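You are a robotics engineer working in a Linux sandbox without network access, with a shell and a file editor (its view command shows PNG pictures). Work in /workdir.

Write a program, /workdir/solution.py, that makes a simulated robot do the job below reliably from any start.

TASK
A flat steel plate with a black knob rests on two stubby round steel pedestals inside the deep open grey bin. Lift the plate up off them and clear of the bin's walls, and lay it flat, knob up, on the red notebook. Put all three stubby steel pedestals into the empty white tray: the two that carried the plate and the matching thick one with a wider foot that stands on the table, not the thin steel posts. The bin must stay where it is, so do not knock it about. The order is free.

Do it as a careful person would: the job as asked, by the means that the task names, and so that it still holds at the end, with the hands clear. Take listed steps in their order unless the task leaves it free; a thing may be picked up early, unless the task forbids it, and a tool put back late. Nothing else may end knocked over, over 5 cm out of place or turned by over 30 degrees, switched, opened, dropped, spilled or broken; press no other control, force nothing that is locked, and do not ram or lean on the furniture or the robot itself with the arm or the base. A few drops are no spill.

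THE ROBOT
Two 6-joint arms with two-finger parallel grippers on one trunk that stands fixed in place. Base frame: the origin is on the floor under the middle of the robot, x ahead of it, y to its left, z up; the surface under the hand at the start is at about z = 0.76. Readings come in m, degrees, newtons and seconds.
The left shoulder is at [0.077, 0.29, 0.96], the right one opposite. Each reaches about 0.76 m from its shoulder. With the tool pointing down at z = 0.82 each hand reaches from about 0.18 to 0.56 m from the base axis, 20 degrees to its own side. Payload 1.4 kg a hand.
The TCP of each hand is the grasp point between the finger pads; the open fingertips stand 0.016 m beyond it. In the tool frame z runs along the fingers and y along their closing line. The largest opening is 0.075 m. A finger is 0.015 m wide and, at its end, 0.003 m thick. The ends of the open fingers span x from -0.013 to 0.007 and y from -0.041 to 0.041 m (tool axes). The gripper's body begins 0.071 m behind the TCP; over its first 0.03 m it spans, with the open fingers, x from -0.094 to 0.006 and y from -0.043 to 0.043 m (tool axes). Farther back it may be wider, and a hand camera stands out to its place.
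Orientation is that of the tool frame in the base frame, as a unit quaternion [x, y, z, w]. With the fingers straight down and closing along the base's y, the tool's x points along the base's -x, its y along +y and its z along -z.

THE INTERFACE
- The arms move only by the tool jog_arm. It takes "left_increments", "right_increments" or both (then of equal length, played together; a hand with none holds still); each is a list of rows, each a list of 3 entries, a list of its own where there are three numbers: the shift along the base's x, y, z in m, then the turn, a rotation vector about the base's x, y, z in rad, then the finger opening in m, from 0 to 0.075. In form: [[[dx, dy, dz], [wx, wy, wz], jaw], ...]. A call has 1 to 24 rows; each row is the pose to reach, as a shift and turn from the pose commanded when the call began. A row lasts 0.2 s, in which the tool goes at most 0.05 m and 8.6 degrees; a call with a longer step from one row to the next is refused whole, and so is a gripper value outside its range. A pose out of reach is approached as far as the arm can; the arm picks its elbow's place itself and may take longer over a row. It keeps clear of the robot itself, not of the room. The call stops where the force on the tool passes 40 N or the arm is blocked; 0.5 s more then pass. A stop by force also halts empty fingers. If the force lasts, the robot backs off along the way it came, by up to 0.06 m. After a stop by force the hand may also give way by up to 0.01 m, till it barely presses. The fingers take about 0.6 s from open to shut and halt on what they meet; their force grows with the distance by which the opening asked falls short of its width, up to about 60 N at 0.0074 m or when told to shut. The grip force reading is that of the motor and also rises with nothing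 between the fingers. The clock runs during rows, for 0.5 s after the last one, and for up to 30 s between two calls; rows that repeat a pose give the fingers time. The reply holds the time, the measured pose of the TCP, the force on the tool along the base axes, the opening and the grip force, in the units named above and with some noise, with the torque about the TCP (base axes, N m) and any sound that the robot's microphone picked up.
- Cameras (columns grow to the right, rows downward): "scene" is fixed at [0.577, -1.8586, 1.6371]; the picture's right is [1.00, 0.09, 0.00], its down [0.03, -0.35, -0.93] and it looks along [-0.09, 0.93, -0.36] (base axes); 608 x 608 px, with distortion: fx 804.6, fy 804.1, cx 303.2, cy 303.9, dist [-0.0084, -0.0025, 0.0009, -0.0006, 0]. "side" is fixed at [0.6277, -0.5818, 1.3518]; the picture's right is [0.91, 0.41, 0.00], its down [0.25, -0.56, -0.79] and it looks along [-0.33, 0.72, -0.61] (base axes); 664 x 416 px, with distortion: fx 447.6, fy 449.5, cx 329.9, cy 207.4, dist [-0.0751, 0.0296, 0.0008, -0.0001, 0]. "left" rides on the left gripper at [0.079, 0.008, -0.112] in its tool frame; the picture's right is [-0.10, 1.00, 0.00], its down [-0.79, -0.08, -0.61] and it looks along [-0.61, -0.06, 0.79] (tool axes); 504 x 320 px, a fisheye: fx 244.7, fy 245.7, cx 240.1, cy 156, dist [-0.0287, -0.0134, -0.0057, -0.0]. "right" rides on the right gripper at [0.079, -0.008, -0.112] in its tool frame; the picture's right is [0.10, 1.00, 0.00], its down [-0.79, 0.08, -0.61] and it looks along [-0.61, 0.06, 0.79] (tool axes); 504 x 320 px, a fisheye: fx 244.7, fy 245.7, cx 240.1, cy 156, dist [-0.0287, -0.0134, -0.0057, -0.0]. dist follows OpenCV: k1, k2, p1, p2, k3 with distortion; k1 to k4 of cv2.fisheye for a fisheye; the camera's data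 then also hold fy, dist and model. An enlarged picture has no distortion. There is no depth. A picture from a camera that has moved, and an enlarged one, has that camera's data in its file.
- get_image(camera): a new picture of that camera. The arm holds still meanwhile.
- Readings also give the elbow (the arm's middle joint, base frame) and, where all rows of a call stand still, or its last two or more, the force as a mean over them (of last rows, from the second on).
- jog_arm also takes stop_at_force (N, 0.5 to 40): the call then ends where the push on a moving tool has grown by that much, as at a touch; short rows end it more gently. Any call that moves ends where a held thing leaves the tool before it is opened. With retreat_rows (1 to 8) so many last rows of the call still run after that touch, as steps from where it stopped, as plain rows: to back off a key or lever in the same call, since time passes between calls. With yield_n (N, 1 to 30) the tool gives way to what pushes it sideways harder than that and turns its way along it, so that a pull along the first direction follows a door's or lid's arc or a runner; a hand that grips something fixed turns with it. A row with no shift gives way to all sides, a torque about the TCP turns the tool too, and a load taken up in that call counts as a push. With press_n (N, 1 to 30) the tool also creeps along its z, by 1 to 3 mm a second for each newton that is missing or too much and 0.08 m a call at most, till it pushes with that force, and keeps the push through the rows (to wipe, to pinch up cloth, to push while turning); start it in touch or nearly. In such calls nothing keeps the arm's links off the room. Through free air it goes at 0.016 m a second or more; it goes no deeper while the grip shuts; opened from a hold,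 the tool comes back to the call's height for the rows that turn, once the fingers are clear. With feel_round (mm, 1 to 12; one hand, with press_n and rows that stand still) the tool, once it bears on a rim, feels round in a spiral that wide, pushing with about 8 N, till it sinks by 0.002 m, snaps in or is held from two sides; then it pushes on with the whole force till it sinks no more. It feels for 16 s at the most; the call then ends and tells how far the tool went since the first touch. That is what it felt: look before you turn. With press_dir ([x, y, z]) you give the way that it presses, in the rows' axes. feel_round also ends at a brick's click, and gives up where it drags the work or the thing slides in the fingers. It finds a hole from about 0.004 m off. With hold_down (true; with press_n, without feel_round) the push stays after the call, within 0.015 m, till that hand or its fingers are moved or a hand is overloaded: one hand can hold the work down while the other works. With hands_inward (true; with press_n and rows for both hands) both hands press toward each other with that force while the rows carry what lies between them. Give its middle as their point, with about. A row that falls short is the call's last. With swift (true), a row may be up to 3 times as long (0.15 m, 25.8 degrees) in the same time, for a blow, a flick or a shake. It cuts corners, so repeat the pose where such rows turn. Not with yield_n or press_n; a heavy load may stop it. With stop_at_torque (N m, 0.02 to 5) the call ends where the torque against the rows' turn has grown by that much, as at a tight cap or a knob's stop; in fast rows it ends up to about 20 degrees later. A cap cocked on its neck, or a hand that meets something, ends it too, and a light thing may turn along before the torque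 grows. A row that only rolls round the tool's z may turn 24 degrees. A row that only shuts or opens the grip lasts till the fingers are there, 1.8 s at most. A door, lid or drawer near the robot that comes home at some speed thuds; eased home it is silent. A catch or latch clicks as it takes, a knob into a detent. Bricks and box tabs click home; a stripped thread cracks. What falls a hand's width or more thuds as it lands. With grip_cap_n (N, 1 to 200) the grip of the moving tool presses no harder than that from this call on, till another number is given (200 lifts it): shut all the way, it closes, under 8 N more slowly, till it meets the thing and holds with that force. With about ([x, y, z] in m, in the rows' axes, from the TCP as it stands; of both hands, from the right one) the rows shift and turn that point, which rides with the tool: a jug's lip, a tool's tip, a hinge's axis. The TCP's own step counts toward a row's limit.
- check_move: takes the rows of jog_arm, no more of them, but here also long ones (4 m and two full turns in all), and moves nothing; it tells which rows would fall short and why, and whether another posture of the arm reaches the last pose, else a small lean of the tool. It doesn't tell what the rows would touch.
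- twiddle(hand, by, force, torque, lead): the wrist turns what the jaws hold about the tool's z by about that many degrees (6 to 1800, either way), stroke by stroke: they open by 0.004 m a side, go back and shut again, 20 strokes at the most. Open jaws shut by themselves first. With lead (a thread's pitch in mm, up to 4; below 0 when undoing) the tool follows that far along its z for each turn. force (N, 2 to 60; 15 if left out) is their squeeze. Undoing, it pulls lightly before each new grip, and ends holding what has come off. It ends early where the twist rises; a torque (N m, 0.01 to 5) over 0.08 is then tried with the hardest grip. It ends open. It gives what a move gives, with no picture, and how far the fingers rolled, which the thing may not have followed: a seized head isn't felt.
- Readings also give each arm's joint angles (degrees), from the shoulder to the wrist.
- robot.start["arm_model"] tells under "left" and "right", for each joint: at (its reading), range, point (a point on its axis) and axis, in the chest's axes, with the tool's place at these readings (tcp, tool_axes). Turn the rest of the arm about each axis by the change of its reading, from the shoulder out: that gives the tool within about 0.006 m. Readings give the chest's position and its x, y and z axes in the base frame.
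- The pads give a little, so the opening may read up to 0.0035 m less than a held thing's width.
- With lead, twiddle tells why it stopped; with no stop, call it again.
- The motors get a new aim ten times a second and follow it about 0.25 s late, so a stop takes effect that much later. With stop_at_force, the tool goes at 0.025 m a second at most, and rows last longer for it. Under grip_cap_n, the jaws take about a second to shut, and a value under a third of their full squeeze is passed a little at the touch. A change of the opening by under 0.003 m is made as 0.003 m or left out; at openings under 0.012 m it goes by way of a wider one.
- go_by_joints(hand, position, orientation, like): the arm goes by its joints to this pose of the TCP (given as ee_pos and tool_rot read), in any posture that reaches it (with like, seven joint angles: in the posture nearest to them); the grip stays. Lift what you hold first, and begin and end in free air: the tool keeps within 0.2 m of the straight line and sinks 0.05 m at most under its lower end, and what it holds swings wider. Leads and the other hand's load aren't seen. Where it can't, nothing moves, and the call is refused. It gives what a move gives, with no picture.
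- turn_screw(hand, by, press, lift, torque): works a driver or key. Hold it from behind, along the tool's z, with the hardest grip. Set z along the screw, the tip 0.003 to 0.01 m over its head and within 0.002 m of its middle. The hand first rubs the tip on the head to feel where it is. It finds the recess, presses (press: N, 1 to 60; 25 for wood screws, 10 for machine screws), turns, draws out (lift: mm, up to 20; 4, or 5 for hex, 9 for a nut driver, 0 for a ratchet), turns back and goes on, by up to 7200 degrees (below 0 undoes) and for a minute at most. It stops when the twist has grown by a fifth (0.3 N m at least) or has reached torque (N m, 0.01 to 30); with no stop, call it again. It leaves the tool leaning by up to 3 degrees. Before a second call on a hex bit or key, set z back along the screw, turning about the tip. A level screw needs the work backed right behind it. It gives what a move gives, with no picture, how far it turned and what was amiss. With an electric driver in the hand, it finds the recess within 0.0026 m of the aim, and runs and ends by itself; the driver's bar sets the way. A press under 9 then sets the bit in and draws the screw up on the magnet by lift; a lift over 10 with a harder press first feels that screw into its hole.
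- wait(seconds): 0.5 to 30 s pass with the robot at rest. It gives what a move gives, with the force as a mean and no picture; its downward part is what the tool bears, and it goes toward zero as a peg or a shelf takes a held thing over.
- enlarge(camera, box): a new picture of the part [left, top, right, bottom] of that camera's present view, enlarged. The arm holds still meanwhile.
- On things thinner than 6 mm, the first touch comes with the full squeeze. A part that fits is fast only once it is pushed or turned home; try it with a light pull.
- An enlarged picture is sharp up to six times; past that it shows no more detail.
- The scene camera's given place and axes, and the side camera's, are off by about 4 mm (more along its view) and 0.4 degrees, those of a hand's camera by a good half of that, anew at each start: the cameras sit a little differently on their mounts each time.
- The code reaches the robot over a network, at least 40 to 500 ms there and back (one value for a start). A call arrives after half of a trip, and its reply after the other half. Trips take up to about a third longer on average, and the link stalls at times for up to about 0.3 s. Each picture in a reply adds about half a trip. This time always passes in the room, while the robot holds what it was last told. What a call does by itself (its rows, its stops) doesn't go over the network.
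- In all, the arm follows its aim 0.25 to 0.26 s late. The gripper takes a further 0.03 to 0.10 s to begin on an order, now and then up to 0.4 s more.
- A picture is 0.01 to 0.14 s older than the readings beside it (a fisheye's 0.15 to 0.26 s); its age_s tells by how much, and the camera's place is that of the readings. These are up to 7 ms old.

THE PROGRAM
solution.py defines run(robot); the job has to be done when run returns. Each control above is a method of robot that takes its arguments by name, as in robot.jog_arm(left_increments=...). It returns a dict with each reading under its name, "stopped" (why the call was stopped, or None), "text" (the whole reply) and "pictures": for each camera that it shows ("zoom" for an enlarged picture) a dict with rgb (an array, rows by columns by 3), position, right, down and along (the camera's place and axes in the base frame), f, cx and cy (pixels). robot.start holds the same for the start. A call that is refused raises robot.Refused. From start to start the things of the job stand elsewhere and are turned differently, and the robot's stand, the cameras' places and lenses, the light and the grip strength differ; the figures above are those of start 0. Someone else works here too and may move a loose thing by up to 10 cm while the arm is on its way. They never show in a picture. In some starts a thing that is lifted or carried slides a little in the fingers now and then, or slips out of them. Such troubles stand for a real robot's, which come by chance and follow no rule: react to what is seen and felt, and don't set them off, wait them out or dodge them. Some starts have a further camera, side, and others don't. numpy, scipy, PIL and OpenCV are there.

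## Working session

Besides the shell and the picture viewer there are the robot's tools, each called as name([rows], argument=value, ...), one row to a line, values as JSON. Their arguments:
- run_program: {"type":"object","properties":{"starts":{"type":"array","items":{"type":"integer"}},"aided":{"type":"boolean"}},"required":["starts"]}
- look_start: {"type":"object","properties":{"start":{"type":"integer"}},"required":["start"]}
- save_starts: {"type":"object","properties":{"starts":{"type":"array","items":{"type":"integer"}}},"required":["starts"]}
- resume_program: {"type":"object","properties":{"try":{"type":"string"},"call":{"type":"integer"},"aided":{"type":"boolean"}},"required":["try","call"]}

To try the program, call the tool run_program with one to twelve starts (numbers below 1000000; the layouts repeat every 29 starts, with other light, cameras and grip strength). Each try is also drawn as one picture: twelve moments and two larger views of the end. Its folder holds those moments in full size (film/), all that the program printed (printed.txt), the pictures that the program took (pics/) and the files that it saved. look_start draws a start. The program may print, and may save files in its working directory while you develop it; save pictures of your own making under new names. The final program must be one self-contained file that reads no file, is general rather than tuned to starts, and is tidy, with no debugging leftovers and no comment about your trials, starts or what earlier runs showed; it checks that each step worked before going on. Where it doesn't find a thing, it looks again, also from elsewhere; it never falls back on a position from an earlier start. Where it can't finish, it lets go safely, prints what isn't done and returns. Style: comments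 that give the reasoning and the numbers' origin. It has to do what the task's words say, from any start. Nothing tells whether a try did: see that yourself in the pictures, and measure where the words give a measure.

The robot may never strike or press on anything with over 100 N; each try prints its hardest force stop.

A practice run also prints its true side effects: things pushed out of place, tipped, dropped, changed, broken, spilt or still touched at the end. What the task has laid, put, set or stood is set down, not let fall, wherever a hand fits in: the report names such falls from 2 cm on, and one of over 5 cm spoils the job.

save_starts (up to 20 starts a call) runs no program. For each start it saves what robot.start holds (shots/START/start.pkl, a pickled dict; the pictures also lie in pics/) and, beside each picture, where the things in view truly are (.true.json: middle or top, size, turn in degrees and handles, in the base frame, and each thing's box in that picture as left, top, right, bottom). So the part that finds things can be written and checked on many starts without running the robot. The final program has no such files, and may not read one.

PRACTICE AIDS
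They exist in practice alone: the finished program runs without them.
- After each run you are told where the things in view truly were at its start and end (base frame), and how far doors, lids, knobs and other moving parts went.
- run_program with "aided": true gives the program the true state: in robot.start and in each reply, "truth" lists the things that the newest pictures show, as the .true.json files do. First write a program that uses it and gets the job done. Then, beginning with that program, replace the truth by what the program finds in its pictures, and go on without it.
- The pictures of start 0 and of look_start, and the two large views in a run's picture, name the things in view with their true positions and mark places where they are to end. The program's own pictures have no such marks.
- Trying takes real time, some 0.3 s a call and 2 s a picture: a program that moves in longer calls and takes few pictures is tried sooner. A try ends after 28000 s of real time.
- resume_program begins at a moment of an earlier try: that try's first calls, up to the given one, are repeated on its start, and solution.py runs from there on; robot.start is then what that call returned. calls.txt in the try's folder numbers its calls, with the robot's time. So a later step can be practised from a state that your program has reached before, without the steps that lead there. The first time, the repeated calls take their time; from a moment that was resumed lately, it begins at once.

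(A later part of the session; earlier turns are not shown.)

```bash
cd /workdir; ls; ls src v runs | head -100; cat src/a_head.py
```

```text
dev_cam.py
dev_head.py
dev_kin.py
dev_mont.py
dev_t1.py
dev_t10.py
dev_t2.py
dev_t3.py
dev_t4.py
dev_t5.py
dev_t6.py
dev_t7.py
dev_t8.py
dev_t9.py
dev_truth.py
pics
runs
shots
solution.py
src
start0
v
runs:
003_start1
004_start1
004_start18
005_start3
005_start5

src:
a_head.py
b_view.py
c_arm.py

v:
a.png
b.png
left.png
scene.png
side.png
"""Move a knobbed plate from a bin onto a notebook, and three pedestals into a tray."""
import itertools

import cv2
import numpy as np
from scipy.optimize import least_squares
from scipy.spatial.transform import Rotation as Rot

# --------------------------------------------------------------------------- sizes
# Metres and radians throughout.  The sizes of the things are measured in calibrated pictures.
TABLE = 0.76                        # height of the bench top
PITCH = 0.025                       # spacing of its tapped holes (metric optical bench)
BIN_HALF = (0.073, 0.1155)          # to the middle of the 5 mm rim; the low wall is at -y
BIN_FLOOR, BIN_LOW_WALL, BIN_RIM = TABLE + 0.004, TABLE + 0.071, TABLE + 0.125
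TRAY_HALF = (0.074, 0.054)          # to the middle of the 2 mm rim
TRAY_FLOOR, TRAY_RIM = TABLE + 0.001, TABLE + 0.018
BOOK_HALF, BOOK_TOP = (0.0775, 0.105), TABLE + 0.013
PLATE_HALF, PLATE_THICK = (0.058, 0.0825), 0.002
KNOB_R, KNOB_HEAD, KNOB_TOP = 0.012, 0.016, 0.028   # top: above the plate's underside
POST_R, FOOT_R, FOOT_H, POST_H = 0.0125, 0.016, 0.005, 0.038    # a pedestal

# The point between the pads, 12 mm from the finger ends and in the middle of their width
# (tool axes), at which a thing is held.  All planned poses are poses of this point.
GRIP = np.array([-0.003, 0.0, 0.004])
JAW_WIDE = 0.075
JAW_OPEN = 0.046                    # 10 mm of play a side; wider fingers would fill the bin
UP = np.array([0.0, 0.0, 1.0])


class Trouble(Exception):
    """A step didn't work out; the main loop looks again and decides anew."""


def turn(axis, angle):
    """Rotation matrices about one axis, for any array of angles."""
    cross = np.cross(np.eye(3), axis)
    angle = np.asarray(angle, float)[..., None, None]
    return np.eye(3) + np.sin(angle) * cross + (1 - np.cos(angle)) * (cross @ cross)


def rotvec(matrix):
    return Rot.from_matrix(matrix).as_rotvec()


def from_rotvec(vector):
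    return Rot.from_rotvec(vector).as_matrix()


def apply(matrix, vector):
    return np.einsum("...ij,...j->...i", matrix, vector)


def wrap(value, period):
    return (value + period / 2) % period - period / 2


def grid(*axes):
    """All combinations of the axes' values, one a row."""
    return np.stack(np.meshgrid(*axes, indexing="ij"), -1).reshape(-1, len(axes))


def spread(half, step):
    """Values from -half to half, zero among them, about a step apart."""
    return np.linspace(-half, half, 2 * int(round(half / step)) + 1)


def to_world(frame, points):
    """Points (x, y, ...) of a frame (x, y, yaw) on the bench, in world x and y."""
    points = np.asarray(points, float)[..., :2]
    return points @ turn(UP, frame[2])[:2, :2].T + frame[:2]


def to_frame(frame, points):
    return (np.asarray(points, float)[..., :2] - frame[:2]) @ turn(UP, frame[2])[:2, :2]


def tool_axes(pose):
    """Orientation of poses (x, y, z, heading, tilt).

    The closing line is always level, as upright cylinders need it.  At tilt 0 the fingers
    point down; a tilt swings them up towards the heading, which lengthens the arm's reach.
    """
    pose = np.asarray(pose)
    return turn(UP, pose[..., 3]) @ turn([0, -1, 0], pose[..., 4]) @ np.diag([-1.0, 1, -1])


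def raised(pose, height):
    return pose + np.array([0, 0, height, 0, 0])
```

```bash
cd /workdir; cat src/b_view.py; cat src/c_arm.py
```

```text
# ------------------------------------------------------------------------- pictures
class View:
    """A picture with its lens and its place in the world."""

    def __init__(self, picture):
        self.rgb = picture["rgb"]
        self.place = np.array(picture["position"], float)
        self.axes = from_rotvec(rotvec(np.array([picture[k] for k in ("right", "down", "along")]).T))
        self.focal = np.array([picture["f"], picture.get("fy", picture["f"])])
        self.centre = np.array([picture["cx"], picture["cy"]])
        self.fisheye = picture.get("model") == "fisheye"
        self.dist = np.array(picture.get("dist", np.zeros(5)), float)
        # Logarithms make contrasts independent of the light; the offset calms the grain
        # in dark parts.
        self.grey = np.log(self.rgb.astype(np.float32).mean(2) + 12)
        self.clear = np.ones(self.grey.shape, np.float32)      # 0 where the own hand is

    def project(self, points):
        """Pixels of world points; far outside the picture for those that the lens can't see."""
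        x, y, z = np.moveaxis((points - self.place) @ self.axes, -1, 0)
        k = self.dist
        if self.fisheye:
            r = np.hypot(x, y) + 1e-9
            t = np.arctan2(r, z)
            scale = t * np.polyval([k[3], k[2], k[1], k[0], 1], t * t) / r
            u, v, seen = x * scale, y * scale, t < 1.1         # the lens's circle ends there
        else:
            a, b = x / np.maximum(z, 1e-3), y / np.maximum(z, 1e-3)
            r2 = a * a + b * b
            scale = np.polyval([k[4], k[1], k[0], 1], r2)
            u = a * scale + 2 * k[2] * a * b + k[3] * (r2 + 2 * a * a)
            v = b * scale + 2 * k[3] * a * b + k[2] * (r2 + 2 * b * b)
            seen = (z > 0) & (r2 < 1.5)
        pixels = np.stack([u, v], -1) * self.focal + self.centre
        pixels[~seen] = -999
        return pixels.astype(np.float32)

    @staticmethod
    def sample(image, pixels):
        """Values of an image at a table of pixels; 0 outside."""
        return cv2.remap(image, pixels, None, cv2.INTER_LINEAR)

    def find_holes(self):
        """World places of small dark spots on the bench plane, as the view is posed now."""
        res = 0.0012
        steps = spread(0.36, res)
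        middle = self.place[:2] + 0.15 * self.axes[:2, 2]
        plane = grid(middle[0] + steps, middle[1] + steps, [TABLE]).reshape(len(steps), -1, 3)
        pixels = self.project(plane)
        top = cv2.GaussianBlur(self.sample(self.grey, pixels), (0, 0), 1.2)
        # Skip far and grazing parts, where one hole spacing covers under 4.5 pixels.
        a, b = np.gradient(pixels, axis=(0, 1))
        detail = (np.abs(a[..., 0] * b[..., 1] - a[..., 1] * b[..., 0])
                  / (np.sqrt((a * a + b * b).sum(-1)) + 1e-9))
        usable = (detail * PITCH / res > 4.5) & (self.sample(self.clear, pixels) > 0.99)
        usable = cv2.erode(usable.astype(np.uint8), np.ones((13, 13)), borderValue=0) > 0
        # A hole (6 mm) is darker than everything on a ring of 7.5 mm radius round it.
        ring = cv2.circle(np.zeros((13, 13), np.uint8), (6, 6), 6, 1)
        depth = cv2.erode(top, ring) - top
        i, j = np.nonzero(usable & (depth > 0.035) & (top == cv2.erode(top, np.ones((11, 11)))))

        def vertex(before, after):
            return 0.5 * (before - after) / np.maximum(before - 2 * top[i, j] + after, 1e-4)

        shift = np.c_[vertex(top[i - 1, j], top[i + 1, j]), vertex(top[i, j - 1], top[i, j + 1])]
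        return plane[i, j] + np.c_[res * shift, np.zeros(len(i))]

    def lock(self, anchor, doubt):
        """Correct the view's pose so that the holes fall on whole multiples of the pitch.

        `doubt` is how far the orientation may be off.  Of the solutions whole cells apart,
        the one that moves the point `anchor` least is taken.  Tells whether it worked.
        """
        rays = self.find_holes() - self.place
        if len(rays) < 20:
            return False
        k = 2 * np.pi / PITCH
        # Coarse search: the right tilt, yaw and height bring all spots into one phase.  The
        # steps keep spots 0.2 m from the middle within a sixth of the pitch.
        yaws = spread(doubt, 0.022)
        heights = (self.place[2] - TABLE) * np.exp(spread(max(0.7 * doubt, 0.04), 0.02))
        similarity = (np.exp(1j * yaws)[:, None] * heights * k).astype(np.complex64)
        best = (0, None)
        for tilt in grid(spread(doubt, 0.028), spread(doubt, 0.028), [0.0]):
            d = rays @ from_rotvec(tilt).T
            z = similarity[..., None] * ((d[:, 0] + 1j * d[:, 1]) / -d[:, 2]).astype(np.complex64)
            score = sum(np.hypot(np.cos(a).sum(-1), np.sin(a).sum(-1)) for a in (z.real, z.imag))
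            i, j = np.unravel_index(score.argmax(), score.shape)
            if score[i, j] > best[0]:
                best = (score[i, j], np.r_[rotvec(turn(UP, yaws[i]) @ from_rotvec(tilt)),
                                           self.place[:2], TABLE + heights[j]])
        x = best[1]                                            # added turn, and new place

        def spots(x):
            d = rays @ from_rotvec(x[:3]).T
            return x[3:5] + d[:, :2] * (TABLE - x[5]) / d[:, 2:]

        def anchor_shift(x):
            return x[3:] + from_rotvec(x[:3]) @ (anchor - self.place) - anchor

        x[3:5] -= np.angle(np.exp(1j * k * spots(x)).sum(0)) / k
        x[3:5] -= PITCH * np.round(anchor_shift(x)[:2] / PITCH)
        for gate in (0.005, 0.003, 0.0025):
            holes = PITCH * np.round(spots(x) / PITCH)
            fits = np.linalg.norm(spots(x) - holes, axis=1) < gate
            # The weak prior only decides what a narrow patch of holes leaves open.
            x = least_squares(lambda x: np.r_[(spots(x) - holes)[fits].ravel() / 0.001,
                                              x[:3] * 4 / doubt, anchor_shift(x) * 10 / doubt],
                              x, loss="soft_l1", x_scale=0.01).x
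        if fits.sum() < max(20, 0.3 * len(rays)):              # chance would fit 3 %
            return False
        self.axes, self.place = from_rotvec(x[:3]) @ self.axes, x[3:]
        self.holes = holes[fits]
        return True


# ----------------------------------------------------------------------------- arms
class Chain:
    """Kinematics of one arm as its motors see it, from the robot's own description."""

    def __init__(self, start, side):
        model = start["arm_model"][side]
        real = np.linalg.norm(model["axis"], axis=1) > 0.5     # one listed joint is a dummy
        chest, origin = np.array(start["chest axes"]).T, np.array(start["chest position"])
        self.rest = np.radians(model["at"])[real]
        self.limits = np.radians(model["range"])[real]
        self.points = np.array(model["point"])[real] @ chest.T + origin
        self.axes = np.array(model["axis"])[real] @ chest.T
        self.axes /= np.linalg.norm(self.axes, axis=1, keepdims=True)
        self.tool = from_rotvec(rotvec(chest @ np.array(model["tool_axes"]).T))
        self.grip = chest @ model["tcp"] + origin + self.tool @ GRIP

    def forward(self, q):
        """Grip point, tool axes and the joints' points, for any array of joint angles."""
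        rotation, shift, joints = np.eye(3), np.zeros(np.shape(q)[:-1] + (3,)), []
        for k, (point, axis) in enumerate(zip(self.points, self.axes)):
            joints.append(apply(rotation, point) + shift)
            rotation = rotation @ turn(axis, q[..., k] - self.rest[k])
            shift = joints[-1] - apply(rotation, point)
        return apply(rotation, self.grip) + shift, rotation @ self.tool, np.stack(joints, -2)

    def inverse(self, grip, axes):
        """Joint angles (elbow up) and the stretch left in the arm, below 0 if out of reach.

        A vertical joint turns a plane with three parallel joints; the last two axes meet in
        that plane, at the wrist.  Points of the plane are complex numbers, outward + i up.
        """
        base, shoulder, elbow, knuckle, fifth, sixth = self.points
        swing, roll, across = self.axes[4], self.axes[5], self.axes[1]
        outward = np.cross(across, UP)
        wrist = sixth + roll * ((fifth - sixth) @ roll)

        def planar(point):
            return (point - base) @ outward + 1j * point[..., 2]

        def angle(a, b, axis):
            return np.arctan2(np.cross(a, b) @ axis, (a * b).sum(-1) - (a @ axis) * (b @ axis))

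        goal = grip + apply(axes, self.tool.T @ (wrist - self.grip))
        azimuth = angle(outward, goal - base, UP)
        back = turn(UP, -azimuth)
        rest = back @ axes @ self.tool.T                       # what joints 2 to 6 must turn
        pointing, upright = apply(rest, roll), np.cross(swing, across)
        upright *= np.sign(upright @ roll)
        q5 = (np.arcsin(np.clip(pointing @ across, -1, 1)) - np.arcsin(roll @ across)) \
            * np.sign(np.cross(swing, upright) @ across)
        pitch = angle(upright, pointing, across)
        q6 = angle(swing, apply(turn(swing, -q5) @ turn(across, -pitch) @ rest, swing), roll)
        upper, fore = planar(elbow) - planar(shoulder), planar(knuckle) - planar(elbow)
        span = (planar(apply(back, goal - base) + base) - planar(shoulder)
                - (planar(wrist) - planar(knuckle)) * np.exp(-1j * pitch))
        cosine = (abs(span) ** 2 + abs(upper) ** 2 - abs(fore) ** 2) / (2 * abs(span * upper))
        upper_now = abs(upper) * np.exp(1j * (np.angle(span) + np.arccos(np.clip(cosine, -1, 1))))
        q2, q23 = np.angle(upper / upper_now), np.angle(fore / (span - upper_now))
        change = np.stack([azimuth * self.axes[0, 2], q2, q23 - q2, pitch - q23, q5, q6], -1)
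        return self.rest + change, abs(upper) + abs(fore) - abs(span)


def hand_shape(jaw):
    """Balls (x, y, z, radius) that outline the hand, in tool axes from the grip point.

    Taken from pictures of the hand: a finger is a triangle that widens to x = -0.094 and
    thickens to 24 mm; behind it come the rail, the round motor and the camera's stalk.
    """
    balls = []
    for z in np.linspace(0.016, -0.064, 11):
        front = np.interp(-z, [-0.016, 0.008, 0.028, 0.04, 0.048], [-0.01, -0.026, -0.045, -0.064, -0.094])
        thick = np.interp(-z, [-0.016, 0.012, 0.05], [0.003, 0.007, 0.024])
        for x in np.linspace(front, 0.007, 2 + int((0.007 - front) / 0.014)):
            balls += [(x, side * (jaw / 2 + y), z, 0) for side in (-1, 1) for y in (0, thick)]
    balls += [(x, y, -0.08, 0.011) for x, y in grid(np.linspace(-0.086, -0.002, 7), spread(0.035, 0.014))
              if abs(y) > 0.03 or abs(x + 0.044) > 0.04]
    balls += [(-0.044, 0, z, 0.031) for z in np.linspace(-0.1, -0.2, 6)]
    balls += [(x, 0, -0.122, 0.01) for x in np.linspace(-0.01, 0.07, 9)]
    balls += [(0.086, y, -0.121, 0.016) for y in (-0.01, 0.01)]
    return np.array(balls) - np.r_[GRIP, 0]


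class Arm:
    """One arm with its camera, calibrated against the bench's holes as it works.

    The true hand is up to 8 degrees and 2 cm from where it is read.  Offsets of the six
    joints, a small motion of the base and a small turn of the camera explain that to about
    a millimetre; these 15 numbers are fitted anew after every picture.
    """

    # Expected sizes of the 15 errors: joints (largest in the wrist), base turn, base shift
    # (which also takes up where the grid of holes begins), camera turn.
    ERROR_SIZES = np.r_[[0.015] * 3, 0.05, 0.04, 0.06, [0.015] * 3, 0.025, 0.025, 0.012, [0.004] * 3]
    PIVOT = np.array([0.4, 0.0, TABLE])

    def __init__(self, robot, side):
        self.robot, self.side = robot, side
        self.chain = Chain(robot.start, side)
        self.errors = np.zeros(15)
        self.sightings = []                 # (joint angles, true grip point, true axes)
        self.reply = robot.start
        self.command = self.joints()        # the joint angles last asked for
        self.jaw = self.width()
        self.load = None                    # balls of the thing held, in tool axes
        grip, axes, _ = self.chain.forward(self.command)
        view = View(robot.start["pictures"][side])
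        self.given_mount = (view.place - grip) @ axes          # the camera in tool axes
        self.mount_axes = axes.T @ view.axes
        self.mount = self.given_mount

    # ---- readings and calibration
    def width(self):
        return self.reply[self.side + "_gripper_width"]

    def joints(self):
        axes = Rot.from_quat(self.reply[self.side + "_tool_rot"]).as_matrix()
        return self.chain.inverse(self.reply[self.side + "_ee_pos"] + axes @ GRIP, axes)[0]

    def true_tool(self, q, errors=None):
        errors = self.errors if errors is None else errors
        grip, axes, _ = self.chain.forward(q + errors[:6])
        base = from_rotvec(errors[6:9])
        return apply(base, grip - self.PIVOT) + self.PIVOT + errors[9:12], base @ axes

    def pose(self):
        """Where the hand truly is: (x, y, z, heading, tilt)."""
        grip, axes = self.true_tool(self.joints())
        heading = np.arctan2(-axes[0, 1], axes[1, 1])
        return np.r_[grip, heading, np.arctan2(-axes[2, 0], -axes[2, 2])]

    def solve(self, poses):
        """Joint readings for true poses, and what is left of the reach and the joints' ranges."""
        back = from_rotvec(-self.errors[6:9])
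        grip = apply(back, poses[..., :3] - self.errors[9:12] - self.PIVOT) + self.PIVOT
        q, stretch = self.chain.inverse(grip, back @ tool_axes(poses))
        q = q - self.errors[:6]
        play = np.minimum(q - self.chain.limits[:, 0], self.chain.limits[:, 1] - q).min(-1)
        # The readings must be within reach as well as the truth; 0.2 m is the hand's length.
        stretch = np.minimum(stretch, self.chain.inverse(*self.chain.forward(q)[:2])[1])
        return q, np.minimum(stretch, 0.2 * play)

    def calibrate(self):
        q, grips, axes = (np.array(column) for column in zip(*self.sightings))
        # The hand moves on from its newest sighting, so that one counts most.
        weight = np.r_[np.ones(len(q) - 1), 3.0][:, None]

        def misfit(errors):
            grip, tool = self.true_tool(q, errors)
            twist = rotvec(tool @ from_rotvec(errors[12:]) @ axes.transpose(0, 2, 1))
            # A picture gives the pose to about 1 mm and 0.003 rad.
            return np.r_[(weight * np.c_[(grip - grips) / 0.001, twist / 0.003]).ravel(),
                         errors / self.ERROR_SIZES]

        self.errors = least_squares(misfit, self.errors, x_scale=self.ERROR_SIZES).x

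    def fit_mount(self, views):
        """Find the camera's true place on the hand from the outlines of the wide open fingers.

        It is up to 7 mm from the given one, which would shift every grasp by as much.
        """
        outline, outward = [], []
        for side in (-1, 1):
            for z in np.linspace(0.012, -0.046, 16):           # the outer edge of the back
                thick = np.interp(-z, [-0.012, 0.012, 0.046], [0.0023, 0.0062, 0.0204])
                outline.append((0.007, side * (JAW_WIDE / 2 + thick), z))
                outward.append((0, side, 0.3))
            for z, x, y in np.linspace((0.012, -0.011, 0.0006), (-0.026, -0.043, 0.002), 12):
                outline.append((x, side * (JAW_WIDE / 2 + y), z))      # the inner sloping edge
                outward.append((0, -side, 0))
        outline, outward = np.array(outline) - GRIP, 0.0007 * np.array(outward)
        mount = self.given_mount
        for step in (0.001, 0.00025):
            mounts = mount + grid(*[spread(9 * step, step)] * 3)
            score = 0
            for view in views:
                grey = cv2.GaussianBlur(view.grey, (0, 0), 1)
                outer, inner = (view.sample(grey, view.project(
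                    (edge - mounts[:, None]) @ self.mount_axes @ view.axes.T + view.place))
                    for edge in (outline + outward, outline - outward))
                score = score + np.tanh((outer - inner) / 0.6).mean(1)     # fingers are dark
            mount = mounts[score.argmax()]
        self.sightings = [(q, grip - axes @ (mount - self.mount), axes)
                          for q, grip, axes in self.sightings]
        self.mount = mount
        self.calibrate()

    def look(self, picture=None):
        """Take a picture, find its true pose and improve the calibration with it."""
        view = View(picture or self.robot.get_image(camera=self.side)["pictures"][self.side])
        read_axes = view.axes @ self.mount_axes.T
        q = self.chain.inverse(view.place - read_axes @ self.given_mount, read_axes)[0]
        grip, axes = self.true_tool(q)
        axes = axes @ from_rotvec(self.errors[12:])
        view.place, view.axes = grip + axes @ self.mount, axes @ self.mount_axes
        self.mask_hand(view, grip, axes)
        doubt = (0.18, 0.07, 0.05, 0.03)[min(len(self.sightings), 3)]
        view.locked = view.lock(grip, doubt)
        if view.locked:
            axes = view.axes @ self.mount_axes.T
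            self.sightings.append((q, view.place - axes @ self.mount, axes))
            self.calibrate()
        return view

    def mask_hand(self, view, grip, axes):
        """Mark the parts of the picture that the fingers and their rail hide."""
        balls = hand_shape(self.width())
        fingers = balls[balls[:, 3] == 0, :3]
        rail = grid([-0.094, 0.006], spread(0.045, 0.015), [-0.06, -0.09]) - GRIP
        for part in (fingers[fingers[:, 1] > 0], fingers[fingers[:, 1] < 0], rail):
            pixels = view.project(grip + part @ axes.T)
            cv2.fillConvexPoly(view.clear, cv2.convexHull(pixels[pixels[:, 0] > -999].astype(np.int32)), 0)
        view.clear = cv2.erode(view.clear, np.ones((9, 9)), borderValue=0)

    # ---- motion
    def play(self, angles, step=0.02, rest=1, **options):
        """Command a list of joint angles, in rows of at most `step` metres and 0.1 rad."""
        rows = [self.command]
        for q in angles:
            grips, axes, _ = self.chain.forward(np.array([rows[-1], q]))
            length = max(np.linalg.norm(grips[1] - grips[0]) / step,
                         np.linalg.norm(rotvec(axes[1] @ axes[0].T)) / 0.1)
            rows += list(np.linspace(rows[-1], q, int(length + 0.95) + 1)[1:]) or [q]
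        rows = rows[1:] + [rows[-1]] * rest                    # the arm trails by over a row
        for first in range(0, len(rows), 24):
            batch = np.array([self.command] + rows[first:first + 24])
            grips, axes, _ = self.chain.forward(batch)
            tcp = grips - axes @ GRIP
            increments = [[(p - tcp[0]).tolist(), rotvec(a @ axes[0].T).tolist(), self.jaw]
                          for p, a in zip(tcp[1:], axes[1:])]
            self.reply = self.robot.jog_arm(**{self.side + "_increments": increments}, **options)
            if self.reply["stopped"]:
                self.command = self.joints()
                return self.reply["stopped"]
            self.command = batch[-1]
        return None

    def follow(self, poses, step=0.02, rest=1):
        """Go through true poses on straight lines."""
        stopped = self.play(self.solve(densify(np.array(poses), step)[1:])[0], step, rest)
        if stopped:
            raise Trouble(f"the {self.side} arm was stopped: {stopped}")

    def settle(self, pose, tolerance=0.001):
        """Friction leaves the hand some millimetres short: ask for what is missing again."""
        goal = self.solve(pose)[0]
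        for _ in range(5):
            now = self.joints()
            if np.linalg.norm(self.true_tool(now)[0] - pose[:3]) < tolerance:
                return
            stopped = self.play([self.command + 0.8 * (goal - now)], rest=0)
            if stopped:
                raise Trouble(f"the {self.side} arm was stopped: {stopped}")

    def set_jaw(self, opening):
        self.jaw = opening
        self.play([self.command], rest=2)


def densify(poses, step, turn_step=0.1):
    """Poses along a polyline, no more than a step apart in place and in angle."""
    change = np.diff(poses, axis=0)
    lengths = np.maximum(np.linalg.norm(change[:, :3], axis=1) / step,
                         np.linalg.norm(change[:, 3:], axis=1) / turn_step)
    along = np.r_[0, np.cumsum(lengths + 1e-9)]
    marks = np.linspace(0, along[-1], int(along[-1]) + 2)
    return np.stack([np.interp(marks, along, column) for column in poses.T], -1)
```

```bash
cd /workdir; cat dev_mont.py dev_truth.py dev_t10.py; cat solution.py; ls shots | wc -l; ls shots/0 shots/0/pics; cat shots/0/pics/*scene*.true.json | head -120
```

```text
import sys,cv2,numpy as np
def mont(files,out,cols=3,scale=1.0,labels=None):
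    ims=[cv2.imread(f) if isinstance(f,str) else f for f in files]
    ims=[cv2.resize(i,None,fx=scale,fy=scale,interpolation=cv2.INTER_CUBIC if scale>1 else cv2.INTER_AREA) for i in ims]
    h=max(i.shape[0] for i in ims); w=max(i.shape[1] for i in ims)
    rows=(len(ims)+cols-1)//cols
    M=np.zeros((rows*h,cols*w,3),np.uint8)
    for k,i in enumerate(ims):
        i=i.copy()
        if labels: cv2.putText(i,str(labels[k]),(4,16),0,0.55,(0,255,255),2)
        M[k//cols*h:k//cols*h+i.shape[0],k%cols*w:k%cols*w+i.shape[1]]=i
    cv2.imwrite(out,M)
import json,glob,pickle,sys
for s in range(40):
    st=pickle.load(open(f'shots/{s}/start.pkl','rb'))
    T={}
    for f in glob.glob(f'shots/{s}/pics/*.true.json'):
        for t in json.load(open(f))['things']:
            if 'centre' in t: T.setdefault(t['name'],t)
    print(s,list(st['pictures']), 'L',st['left_ee_pos'],'R',st['right_ee_pos'],st['chest position'])
    for n,t in T.items():
        if n in ('thumbscrew','upper mirror knob','lower mirror knob','long optical post','short optical post'): continue
        print('   ',n,t['centre'],t.get('size'),t.get('yaw'),t.get('foot_top_z'))
import pickle,time
src=''.join(open('src/'+f).read() for f in ('a_head.py','b_view.py','c_arm.py'));exec(src)
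np.set_printoptions(precision=2,suppress=True,linewidth=200)
for s in (1,18):
  st=pickle.load(open(f'shots/{s}/start.pkl','rb'))
  class Rb: start=st
  for side in ('left','right'):
    A=Arm(Rb,side);C=A.chain
    q=C.rest+np.random.uniform(-0.5,0.5,(1000,6));g,a,_=C.forward(q);q2,m=C.inverse(g,a)
    print('ik err deg',np.degrees(np.abs(q2-q).max(0)), 'mount',A.given_mount*1e3, len(hand_shape(0.04)))
    LOG=pickle.load(open(f'runs/004_start{s}/log.pkl','rb'));V=[]
    for o in [st]+LOG:
        if 'left_ee_pos' in o: A.reply=o
        if side in o.get('pictures',{}):
            t=time.time();e0=A.errors.copy();v=A.look(o['pictures'][side]);V.append(v)
            if len(V)==1: A.fit_mount(V);print('mount',(A.mount-A.given_mount)*1e3)
            q,g,a=A.sightings[-1];g0,a0=A.true_tool(q,e0)
            if len(V)<6 or len(V)>19 or not v.locked: print(v.locked,len(getattr(v,'holes',[])),(g-g0)*1e3,np.degrees(rotvec(a@(a0@from_rotvec(e0[12:])).T)),'%.2fs'%(time.time()-t))
    print(np.degrees(A.errors[:9]),A.errors[9:12]*1e3,np.degrees(A.errors[12:]))
cv2.imwrite('v/a.png',(v.rgb[...,::-1]*(0.5+0.5*v.clear[...,None])).astype(np.uint8)+(60*(1-v.clear[...,None])*[0,1,0]).astype(np.uint8))
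import numpy as np, pickle
from scipy.spatial.transform import Rotation as Rot
class Kin:
    def __init__(s,start,side):
        m=start['arm_model'][side]
        s.idx=[i for i,a in enumerate(m['axis']) if np.linalg.norm(a)>0.5]
        s.at=np.radians(np.array(m['at'])[s.idx]); s.rng=np.radians(np.array(m['range'])[s.idx])
        C=np.array(start['chest axes']).T; c=np.array(start['chest position'])
        s.pt=np.array(m['point'])[s.idx]@C.T+c; s.ax=np.array(m['axis'])[s.idx]@C.T
        s.ax/=np.linalg.norm(s.ax,axis=1)[:,None]
        s.p0=C@np.array(m['tcp'])+c; s.R0=Rot.from_matrix(C@np.array(m['tool_axes']).T).as_matrix()
    def fk(s,q,full=False):
        R=np.eye(3);t=np.zeros(3);P=[];A=[]
        for i in range(6):
            P.append(R@s.pt[i]+t);A.append(R@s.ax[i])
            Ri=Rot.from_rotvec(s.ax[i]*(q[i]-s.at[i])).as_matrix()
            t=R@(s.pt[i]-Ri@s.pt[i])+t; R=R@Ri
        p=R@s.p0+t
        return (p,R@s.R0,np.array(P),np.array(A)) if full else (p,R@s.R0)
    def ik(s,p,R,q0=None):
        q=(s.at if q0 is None else q0).copy()
        for it in range(100):
            pp,RR,P,A=s.fk(q,True)
            e=np.r_[p-pp,0.3*Rot.from_matrix(R@RR.T).as_rotvec()]
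            if np.linalg.norm(e)<1e-4: break
            J=np.r_[np.cross(A,pp-P).T,0.3*A.T]
            dq=J.T@np.linalg.solve(J@J.T+1e-4*np.eye(6),e)
            dq*=min(1,0.3/np.abs(dq).max())
            q=np.clip(q+dq,s.rng[:,0],s.rng[:,1])
        return q,np.linalg.norm(e)
DOWN=np.diag([-1.,1,-1])
def tool(yaw,tilt,roll=0):
    # yaw: heading of -tool x (deg); tilt>0: fingers point along heading
    return Rot.from_euler('z',yaw,degrees=True).as_matrix()@Rot.from_euler('y',-tilt,degrees=True).as_matrix()@Rot.from_euler('x',roll,degrees=True).as_matrix()@DOWN
LOG=[]
class Arm:
    def __init__(s,robot,side):
        s.r=robot;s.side=side;s.K=Kin(robot.start,side)
        s.p=np.array(robot.start[side+'_ee_pos']);s.R=Rot.from_quat(robot.start[side+'_tool_rot']).as_matrix();s.jaw=0.075
    def go(s,p,R,jaw=None,**kw):
        if jaw is not None:s.jaw=jaw
        d=np.array(p)-s.p;w=Rot.from_matrix(R@s.R.T).as_rotvec()
        n=int(max(np.ceil(np.linalg.norm(d)/0.03),np.ceil(np.linalg.norm(w)/0.12),3))
        rows=[[(d*k/n).tolist(),(w*k/n).tolist(),s.jaw] for k in range(1,n+1)]
        rows+= [rows[-1]]*2
        o=s.r.jog_arm(**{s.side+'_increments':rows},**kw)
        s.p=np.array(p,float);s.R=R
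        m=np.array(o[s.side+'_ee_pos']);MR=Rot.from_quat(o[s.side+'_tool_rot']).as_matrix()
        print(s.side,'cmd',s.p.round(3),'err',(m-s.p).round(4),np.degrees(Rot.from_matrix(MR@R.T).as_rotvec()).round(2),o['stopped'],o['time_s'],o[s.side+'_ft_force'],file=open('moves.txt','a'))
        LOG.append(o)
        return o
    def pathok(s,p,R):
        w=Rot.from_matrix(R@s.R.T).as_rotvec();q=None
        for t in np.linspace(0,1,6):
            q,e=s.K.ik(s.p+t*(p-s.p),Rot.from_rotvec(w*t).as_matrix()@s.R,q)
            if e>1e-3 or q[2]<np.radians(25): return False
        return np.linalg.norm(w)<2.2
def run(robot):
    T={t['name']:t for t in robot.start['truth'] if 'centre' in t}
    LOG.append(robot.start)
    for cam in ('scene',):
        sc=robot.start['pictures'][cam]
        for n,r in (('bath lid',0.04),('tall pedestal',0.04),('parts bin',0.16),('drying tray',0.11)):
            Q=np.array(T[n]['centre'])-sc['position'];d=Q@sc['along'];u=sc['cx']+sc['f']*(Q@sc['right'])/d;v=sc['cy']+sc['f']*(Q@sc['down'])/d;h=r*sc['f']/d
            try: LOG.append(robot.enlarge(camera=cam,box=[int(max(u-h,0)),int(max(v-h,0)),int(min(u+h,607)),int(min(v+h,607))]))
            except robot.Refused as e: print(e)
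    pickle.dump(LOG,open('log.pkl','wb'))
40
shots/0:
pics
start.pkl

shots/0/pics:
000_left.json
000_left.png
000_left.true.json
000_right.json
000_right.png
000_right.true.json
000_scene.json
000_scene.png
000_scene.true.json
000_side.json
000_side.png
000_side.true.json
{"time_s": 0.0, "things": [{"name": "bath lid", "centre": [0.5, -0.155, 0.816], "size": [0.165, 0.116, 0.028], "yaw": -90.0, "tilt": 0, "foot_top_z": [0.802, 0.83], "box": [310, 365, 361, 392]}, {"name": "notebook", "centre": [0.461, 0.238, 0.766], "size": [0.155, 0.21, 0.013], "yaw": 173.0, "tilt": 0, "foot_top_z": [0.76, 0.773], "box": [294, 314, 361, 345]}, {"name": "drying tray", "top": [0.51, 0.05, 0.761], "size": [0.138, 0.098], "yaw": 0.0}, {"name": "tall pedestal", "centre": [0.368, -0.015, 0.779], "size": [0.032, 0.032, 0.038], "yaw": 73.0, "tilt": 0, "foot_top_z": [0.76, 0.798], "box": [281, 354, 293, 372]}, {"name": "parts bin", "centre": [0.5, -0.15, 0.822], "size": [0.15, 0.235, 0.125], "yaw": 0.0, "tilt": 0, "foot_top_z": [0.76, 0.885], "handles": [[0.5, -0.265, 0.825]], "box": [300, 327, 370, 420]}, {"name": "drying tray", "centre": [0.51, 0.05, 0.769], "size": [0.15, 0.11, 0.018], "yaw": 0.0, "tilt": 0, "foot_top_z": [0.76, 0.778], "box": [369, 347, 373, 370]}, {"name": "long optical post", "centre": [0.66, -0.17, 0.803], "size": [0.013, 0.013, 0.075], "yaw": -90.0, "tilt": 0, "foot_top_z": [0.766, 0.841]}, {"name": "short optical post", "centre": [0.66, -0.21, 0.791], "size": [0.013, 0.013, 0.05], "yaw": -90.0, "tilt": 0, "foot_top_z": [0.766, 0.816]}, {"name": "post rack", "centre": [0.66, -0.23, 0.773], "size": [0.17, 0.04, 0.026], "yaw": -90.0, "tilt": 0, "foot_top_z": [0.76, 0.786], "box": [395, 390, 415, 433]}, {"name": "upper mirror knob", "centre": [0.667, -0.382, 0.862], "handles":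 [[0.667, -0.382, 0.862]], "moves": "turns", "axis": [0.71, -0.71, 0.0], "pivot": [0.667, -0.382, 0.862], "now": 0.0, "shut_open": [0.0, 120.0], "box": [411, 402, 417, 411]}, {"name": "thumbscrew", "centre": [0.658, -0.063, 0.775], "size": [0.018, 0.018, 0.022], "yaw": -90.0, "tilt": 0, "foot_top_z": [0.764, 0.786]}, {"name": "lid", "centre": [0.685, 0.235, 0.943], "size": [0.036, 0.036, 0.016], "yaw": -90.0, "tilt": 0, "foot_top_z": [0.935, 0.951], "box": [405, 269, 418, 277]}, {"name": "lower mirror knob", "centre": [0.691, -0.358, 0.828], "handles": [[0.691, -0.358, 0.828]], "moves": "turns", "axis": [0.71, -0.71, 0.0], "pivot": [0.691, -0.358, 0.828], "now": 0.0, "shut_open": [0.0, 120.0]}, {"name": "thumbscrew", "centre": [0.682, -0.086, 0.775], "size": [0.018, 0.018, 0.022], "yaw": -90.0, "tilt": 0, "foot_top_z": [0.764, 0.786]}, {"name": "screw tray", "centre": [0.67, -0.05, 0.771], "size": [0.11, 0.08, 0.022], "yaw": -90.0, "tilt": 0, "foot_top_z": [0.76, 0.782], "box": [390, 362, 424, 390]}, {"name": "thumbscrew", "centre": [0.658, -0.017, 0.775], "size": [0.018, 0.018, 0.022], "yaw": -90.0, "tilt": 0, "foot_top_z": [0.764, 0.786]}]}
```

View /workdir/start0/pics/000_side.png

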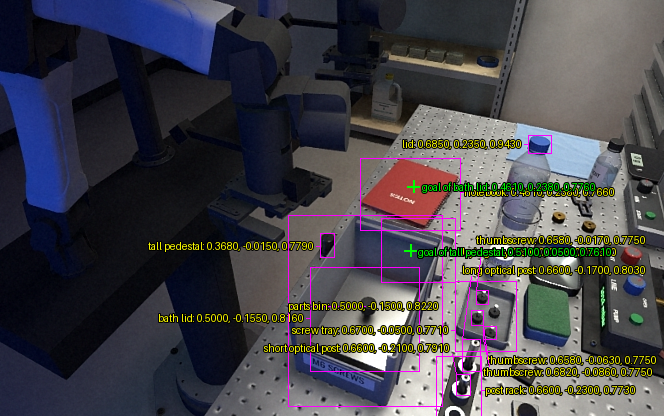

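View /workdir/v/a.png

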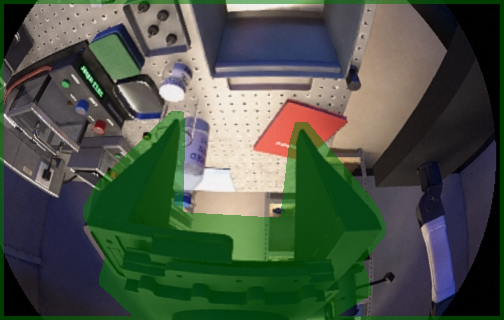

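```bash
cd /workdir; cat > dev_lay.py <<'E'
import json,glob,pickle,sys,numpy as np
def truth(s):
    T={}
    for f in glob.glob(f'shots/{s}/pics/*.true.json'):
        for t in json.load(open(f))['things']:
            if 'centre' in t:
                if t['name']=='tall pedestal':
                    T.setdefault('peds',[])
                    if t['centre'] not in T['peds']: T['peds'].append(t['centre'])
                else: T.setdefault(t['name'],t)
            elif t['name']=='drying tray': T['traytop']=t
    return T
if __name__=='__main__':
  for s in range(40):
    T=truth(s);st=pickle.load(open(f'shots/{s}/start.pkl','rb'))
    f=lambda n:(T[n]['centre'][:2],T[n]['yaw']) if n in T else None
    print(s,'bin',f('parts bin'),'tray',f('drying tray') or (T['traytop']['top'][:2],T['traytop']['yaw']),'book',f('notebook'),'peds',[p[:2] for p in T.get('peds',[])],np.round(st['chest position'],3))
E
python3 dev_lay.py
```

```text
0 bin ([0.5, -0.15], 0.0) tray ([0.51, 0.05], 0.0) book ([0.461, 0.238], 173.0) peds [[0.368, -0.015]] [-0.   -0.    0.96]
1 bin ([0.45, -0.15], 0.0) tray ([0.46, 0.05], 0.0) book ([0.458, 0.238], 87.0) peds [[0.353, 0.046]] [ 0.   -0.    0.96]
2 bin ([0.45, -0.1], 0.0) tray ([0.46, 0.1], 0.0) book ([0.457, 0.311], 175.0) peds [[0.331, 0.019]] [-0.   -0.    0.96]
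3 bin ([0.5, -0.15], 0.0) tray ([0.51, 0.05], 0.0) book ([0.437, 0.273], -168.0) peds [[0.367, 0.046]] [-0.    0.    0.96]
4 bin ([0.5, -0.15], 0.0) tray ([0.528, 0.045], 6.0) book ([0.504, 0.267], 43.0) peds [[0.371, -0.055]] [-0.   -0.    0.96]
5 bin ([0.55, -0.15], 0.0) tray ([0.56, 0.05], 0.0) book ([0.564, 0.248], -24.0) peds [[0.421, -0.004]] [-0.    0.    0.96]
6 bin ([0.5, -0.15], 0.0) tray ([0.51, 0.05], 0.0) book ([0.46, 0.213], 98.0) peds [[0.366, 0.074]] [ 0.   -0.    0.96]
7 bin ([0.5, -0.15], 0.0) tray ([0.51, 0.05], 0.0) book ([0.441, 0.283], -27.0) peds [[0.398, 0.014]] [-0.   -0.    0.96]
8 bin ([0.55, -0.2], 0.0) tray ([0.56, 0.0], 0.0) book ([0.569, 0.294], -83.0) peds [[0.453, -0.044]] [-0.    0.    0.96]
9 bin ([0.45, -0.2], 0.0) tray ([0.452, -0.01], 0.0) book ([0.381, 0.279], -90.0) peds [[0.317, -0.109]] [0.   0.   0.96]
10 bin ([0.5, -0.15], 0.0) tray ([0.51, 0.05], 0.0) book ([0.45, 0.247], 131.0) peds [[0.5, -0.2], [0.375, 0.068]] [0.   0.   0.96]
11 bin ([0.5, -0.2], 0.0) tray ([0.51, 0.0], 0.0) book ([0.504, 0.279], -128.0) peds [[0.384, -0.035]] [-0.    0.    0.96]
12 bin ([0.55, -0.2], 0.0) tray ([0.567, 0.029], -123.0) book ([0.503, 0.284], 76.0) peds [[0.438, 0.053]] [0.   0.   0.96]
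13 bin ([0.5, -0.2], 0.0) tray ([0.501, 0.002], -177.0) book ([0.441, 0.305], -176.0) peds [[0.382, -0.056]] [ 0.   -0.    0.96]
14 bin ([0.5, -0.1], 0.0) tray ([0.516, 0.124], 33.0) book ([0.465, 0.345], 120.0) peds [[0.385, 0.149]] [-0.    0.    0.96]
15 bin ([0.45, -0.2], 0.0) tray ([0.46, 0.0], 0.0) book ([0.436, 0.226], 78.0) peds [[0.344, 0.049]] [-0.    0.    0.96]
16 bin ([0.55, -0.15], 0.0) tray ([0.497, 0.092], -174.0) book ([0.537, 0.318], 38.0) peds [[0.424, -0.022]] [-0.   -0.    0.96]
17 bin ([0.55, -0.2], 0.0) tray ([0.56, 0.0], 0.0) book ([0.524, 0.226], 179.0) peds [[0.413, 0.094]] [0.   0.   0.96]
18 bin ([0.45, -0.1], 0.0) tray ([0.46, 0.1], 0.0) book ([0.395, 0.32], -23.0) peds [[0.318, 0.116]] [ 0.   -0.    0.96]
19 bin ([0.55, -0.15], 0.0) tray ([0.56, 0.05], 0.0) book ([0.521, 0.315], 56.0) peds [[0.418, 0.01]] [-0.    0.    0.96]
20 bin ([0.45, -0.2], 0.0) tray ([0.467, 0.069], 174.0) book ([0.471, 0.302], 18.0) peds [[0.335, 0.101]] [-0.   -0.    0.96]
21 bin ([0.5, -0.1], 0.0) tray ([0.522, 0.092], -2.0) book ([0.439, 0.293], -105.0) peds [[0.387, -0.021]] [-0.    0.    0.96]
22 bin ([0.55, -0.1], 0.0) tray ([0.56, 0.1], 0.0) book ([0.553, 0.298], 114.0) peds [[0.43, -0.007]] [0.   0.   0.96]
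23 bin ([0.5, -0.15], 0.0) tray ([0.51, 0.05], 0.0) book ([0.477, 0.306], -177.0) peds [[0.387, 0.16]] [-0.    0.    0.96]
24 bin ([0.5, -0.2], 0.0) tray ([0.5, 0.003], 176.0) book ([0.508, 0.172], 79.0) peds [[0.38, 0.04]] [ 0.   -0.    0.96]
25 bin ([0.5, -0.2], 0.0) tray ([0.521, 0.019], 177.0) book ([0.457, 0.22], -85.0) peds [[0.384, -0.006]] [ 0.   -0.    0.96]
26 bin ([0.5, -0.15], 0.0) tray ([0.53, 0.07], -4.0) book ([0.44, 0.277], 5.0) peds [[0.39, -0.023]] [-0.    0.    0.96]
27 bin ([0.45, -0.1], 0.0) tray ([0.485, 0.099], -10.0) book ([0.377, 0.296], 10.0) peds [[0.318, 0.1]] [-0.   -0.    0.96]
28 bin ([0.45, -0.1], 0.0) tray ([0.46, 0.1], 0.0) book ([0.449, 0.341], -129.0) peds [[0.335, 0.034]] [0.   0.   0.96]
29 bin ([0.5, -0.15], 0.0) tray ([0.51, 0.05], 0.0) book ([0.461, 0.238], 173.0) peds [[0.368, -0.015]] [0.   0.   0.96]
30 bin ([0.45, -0.15], 0.0) tray ([0.46, 0.05], 0.0) book ([0.458, 0.238], 87.0) peds [[0.353, 0.046]] [-0.   -0.    0.96]
31 bin ([0.45, -0.1], 0.0) tray ([0.46, 0.1], 0.0) book ([0.457, 0.311], 175.0) peds [[0.331, 0.019]] [ 0.   -0.    0.96]
32 bin ([0.5, -0.15], 0.0) tray ([0.51, 0.05], 0.0) book ([0.437, 0.273], -168.0) peds [[0.367, 0.046]] [-0.    0.    0.96]
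33 bin ([0.5, -0.15], 0.0) tray ([0.528, 0.045], 6.0) book ([0.504, 0.267], 43.0) peds [[0.371, -0.055]] [0.   0.   0.96]
34 bin ([0.55, -0.15], 0.0) tray ([0.56, 0.05], 0.0) book ([0.564, 0.248], -24.0) peds [[0.421, -0.004]] [ 0.   -0.    0.96]
35 bin ([0.5, -0.15], 0.0) tray ([0.51, 0.05], 0.0) book ([0.46, 0.213], 98.0) peds [[0.366, 0.074]] [0.   0.   0.96]
36 bin ([0.5, -0.15], 0.0) tray ([0.51, 0.05], 0.0) book ([0.441, 0.283], -27.0) peds [[0.398, 0.014]] [ 0.   -0.    0.96]
37 bin ([0.55, -0.2], 0.0) tray ([0.56, 0.0], 0.0) book ([0.569, 0.294], -83.0) peds [[0.453, -0.044]] [0.   0.   0.96]
38 bin ([0.45, -0.2], 0.0) tray ([0.452, -0.01], 0.0) book ([0.381, 0.279], -90.0) peds [[0.317, -0.109]] [-0.   -0.    0.96]
39 bin ([0.5, -0.15], 0.0) tray ([0.51, 0.05], 0.0) book ([0.45, 0.247], 131.0) peds [[0.375, 0.068]] [0.   0.   0.96]
```

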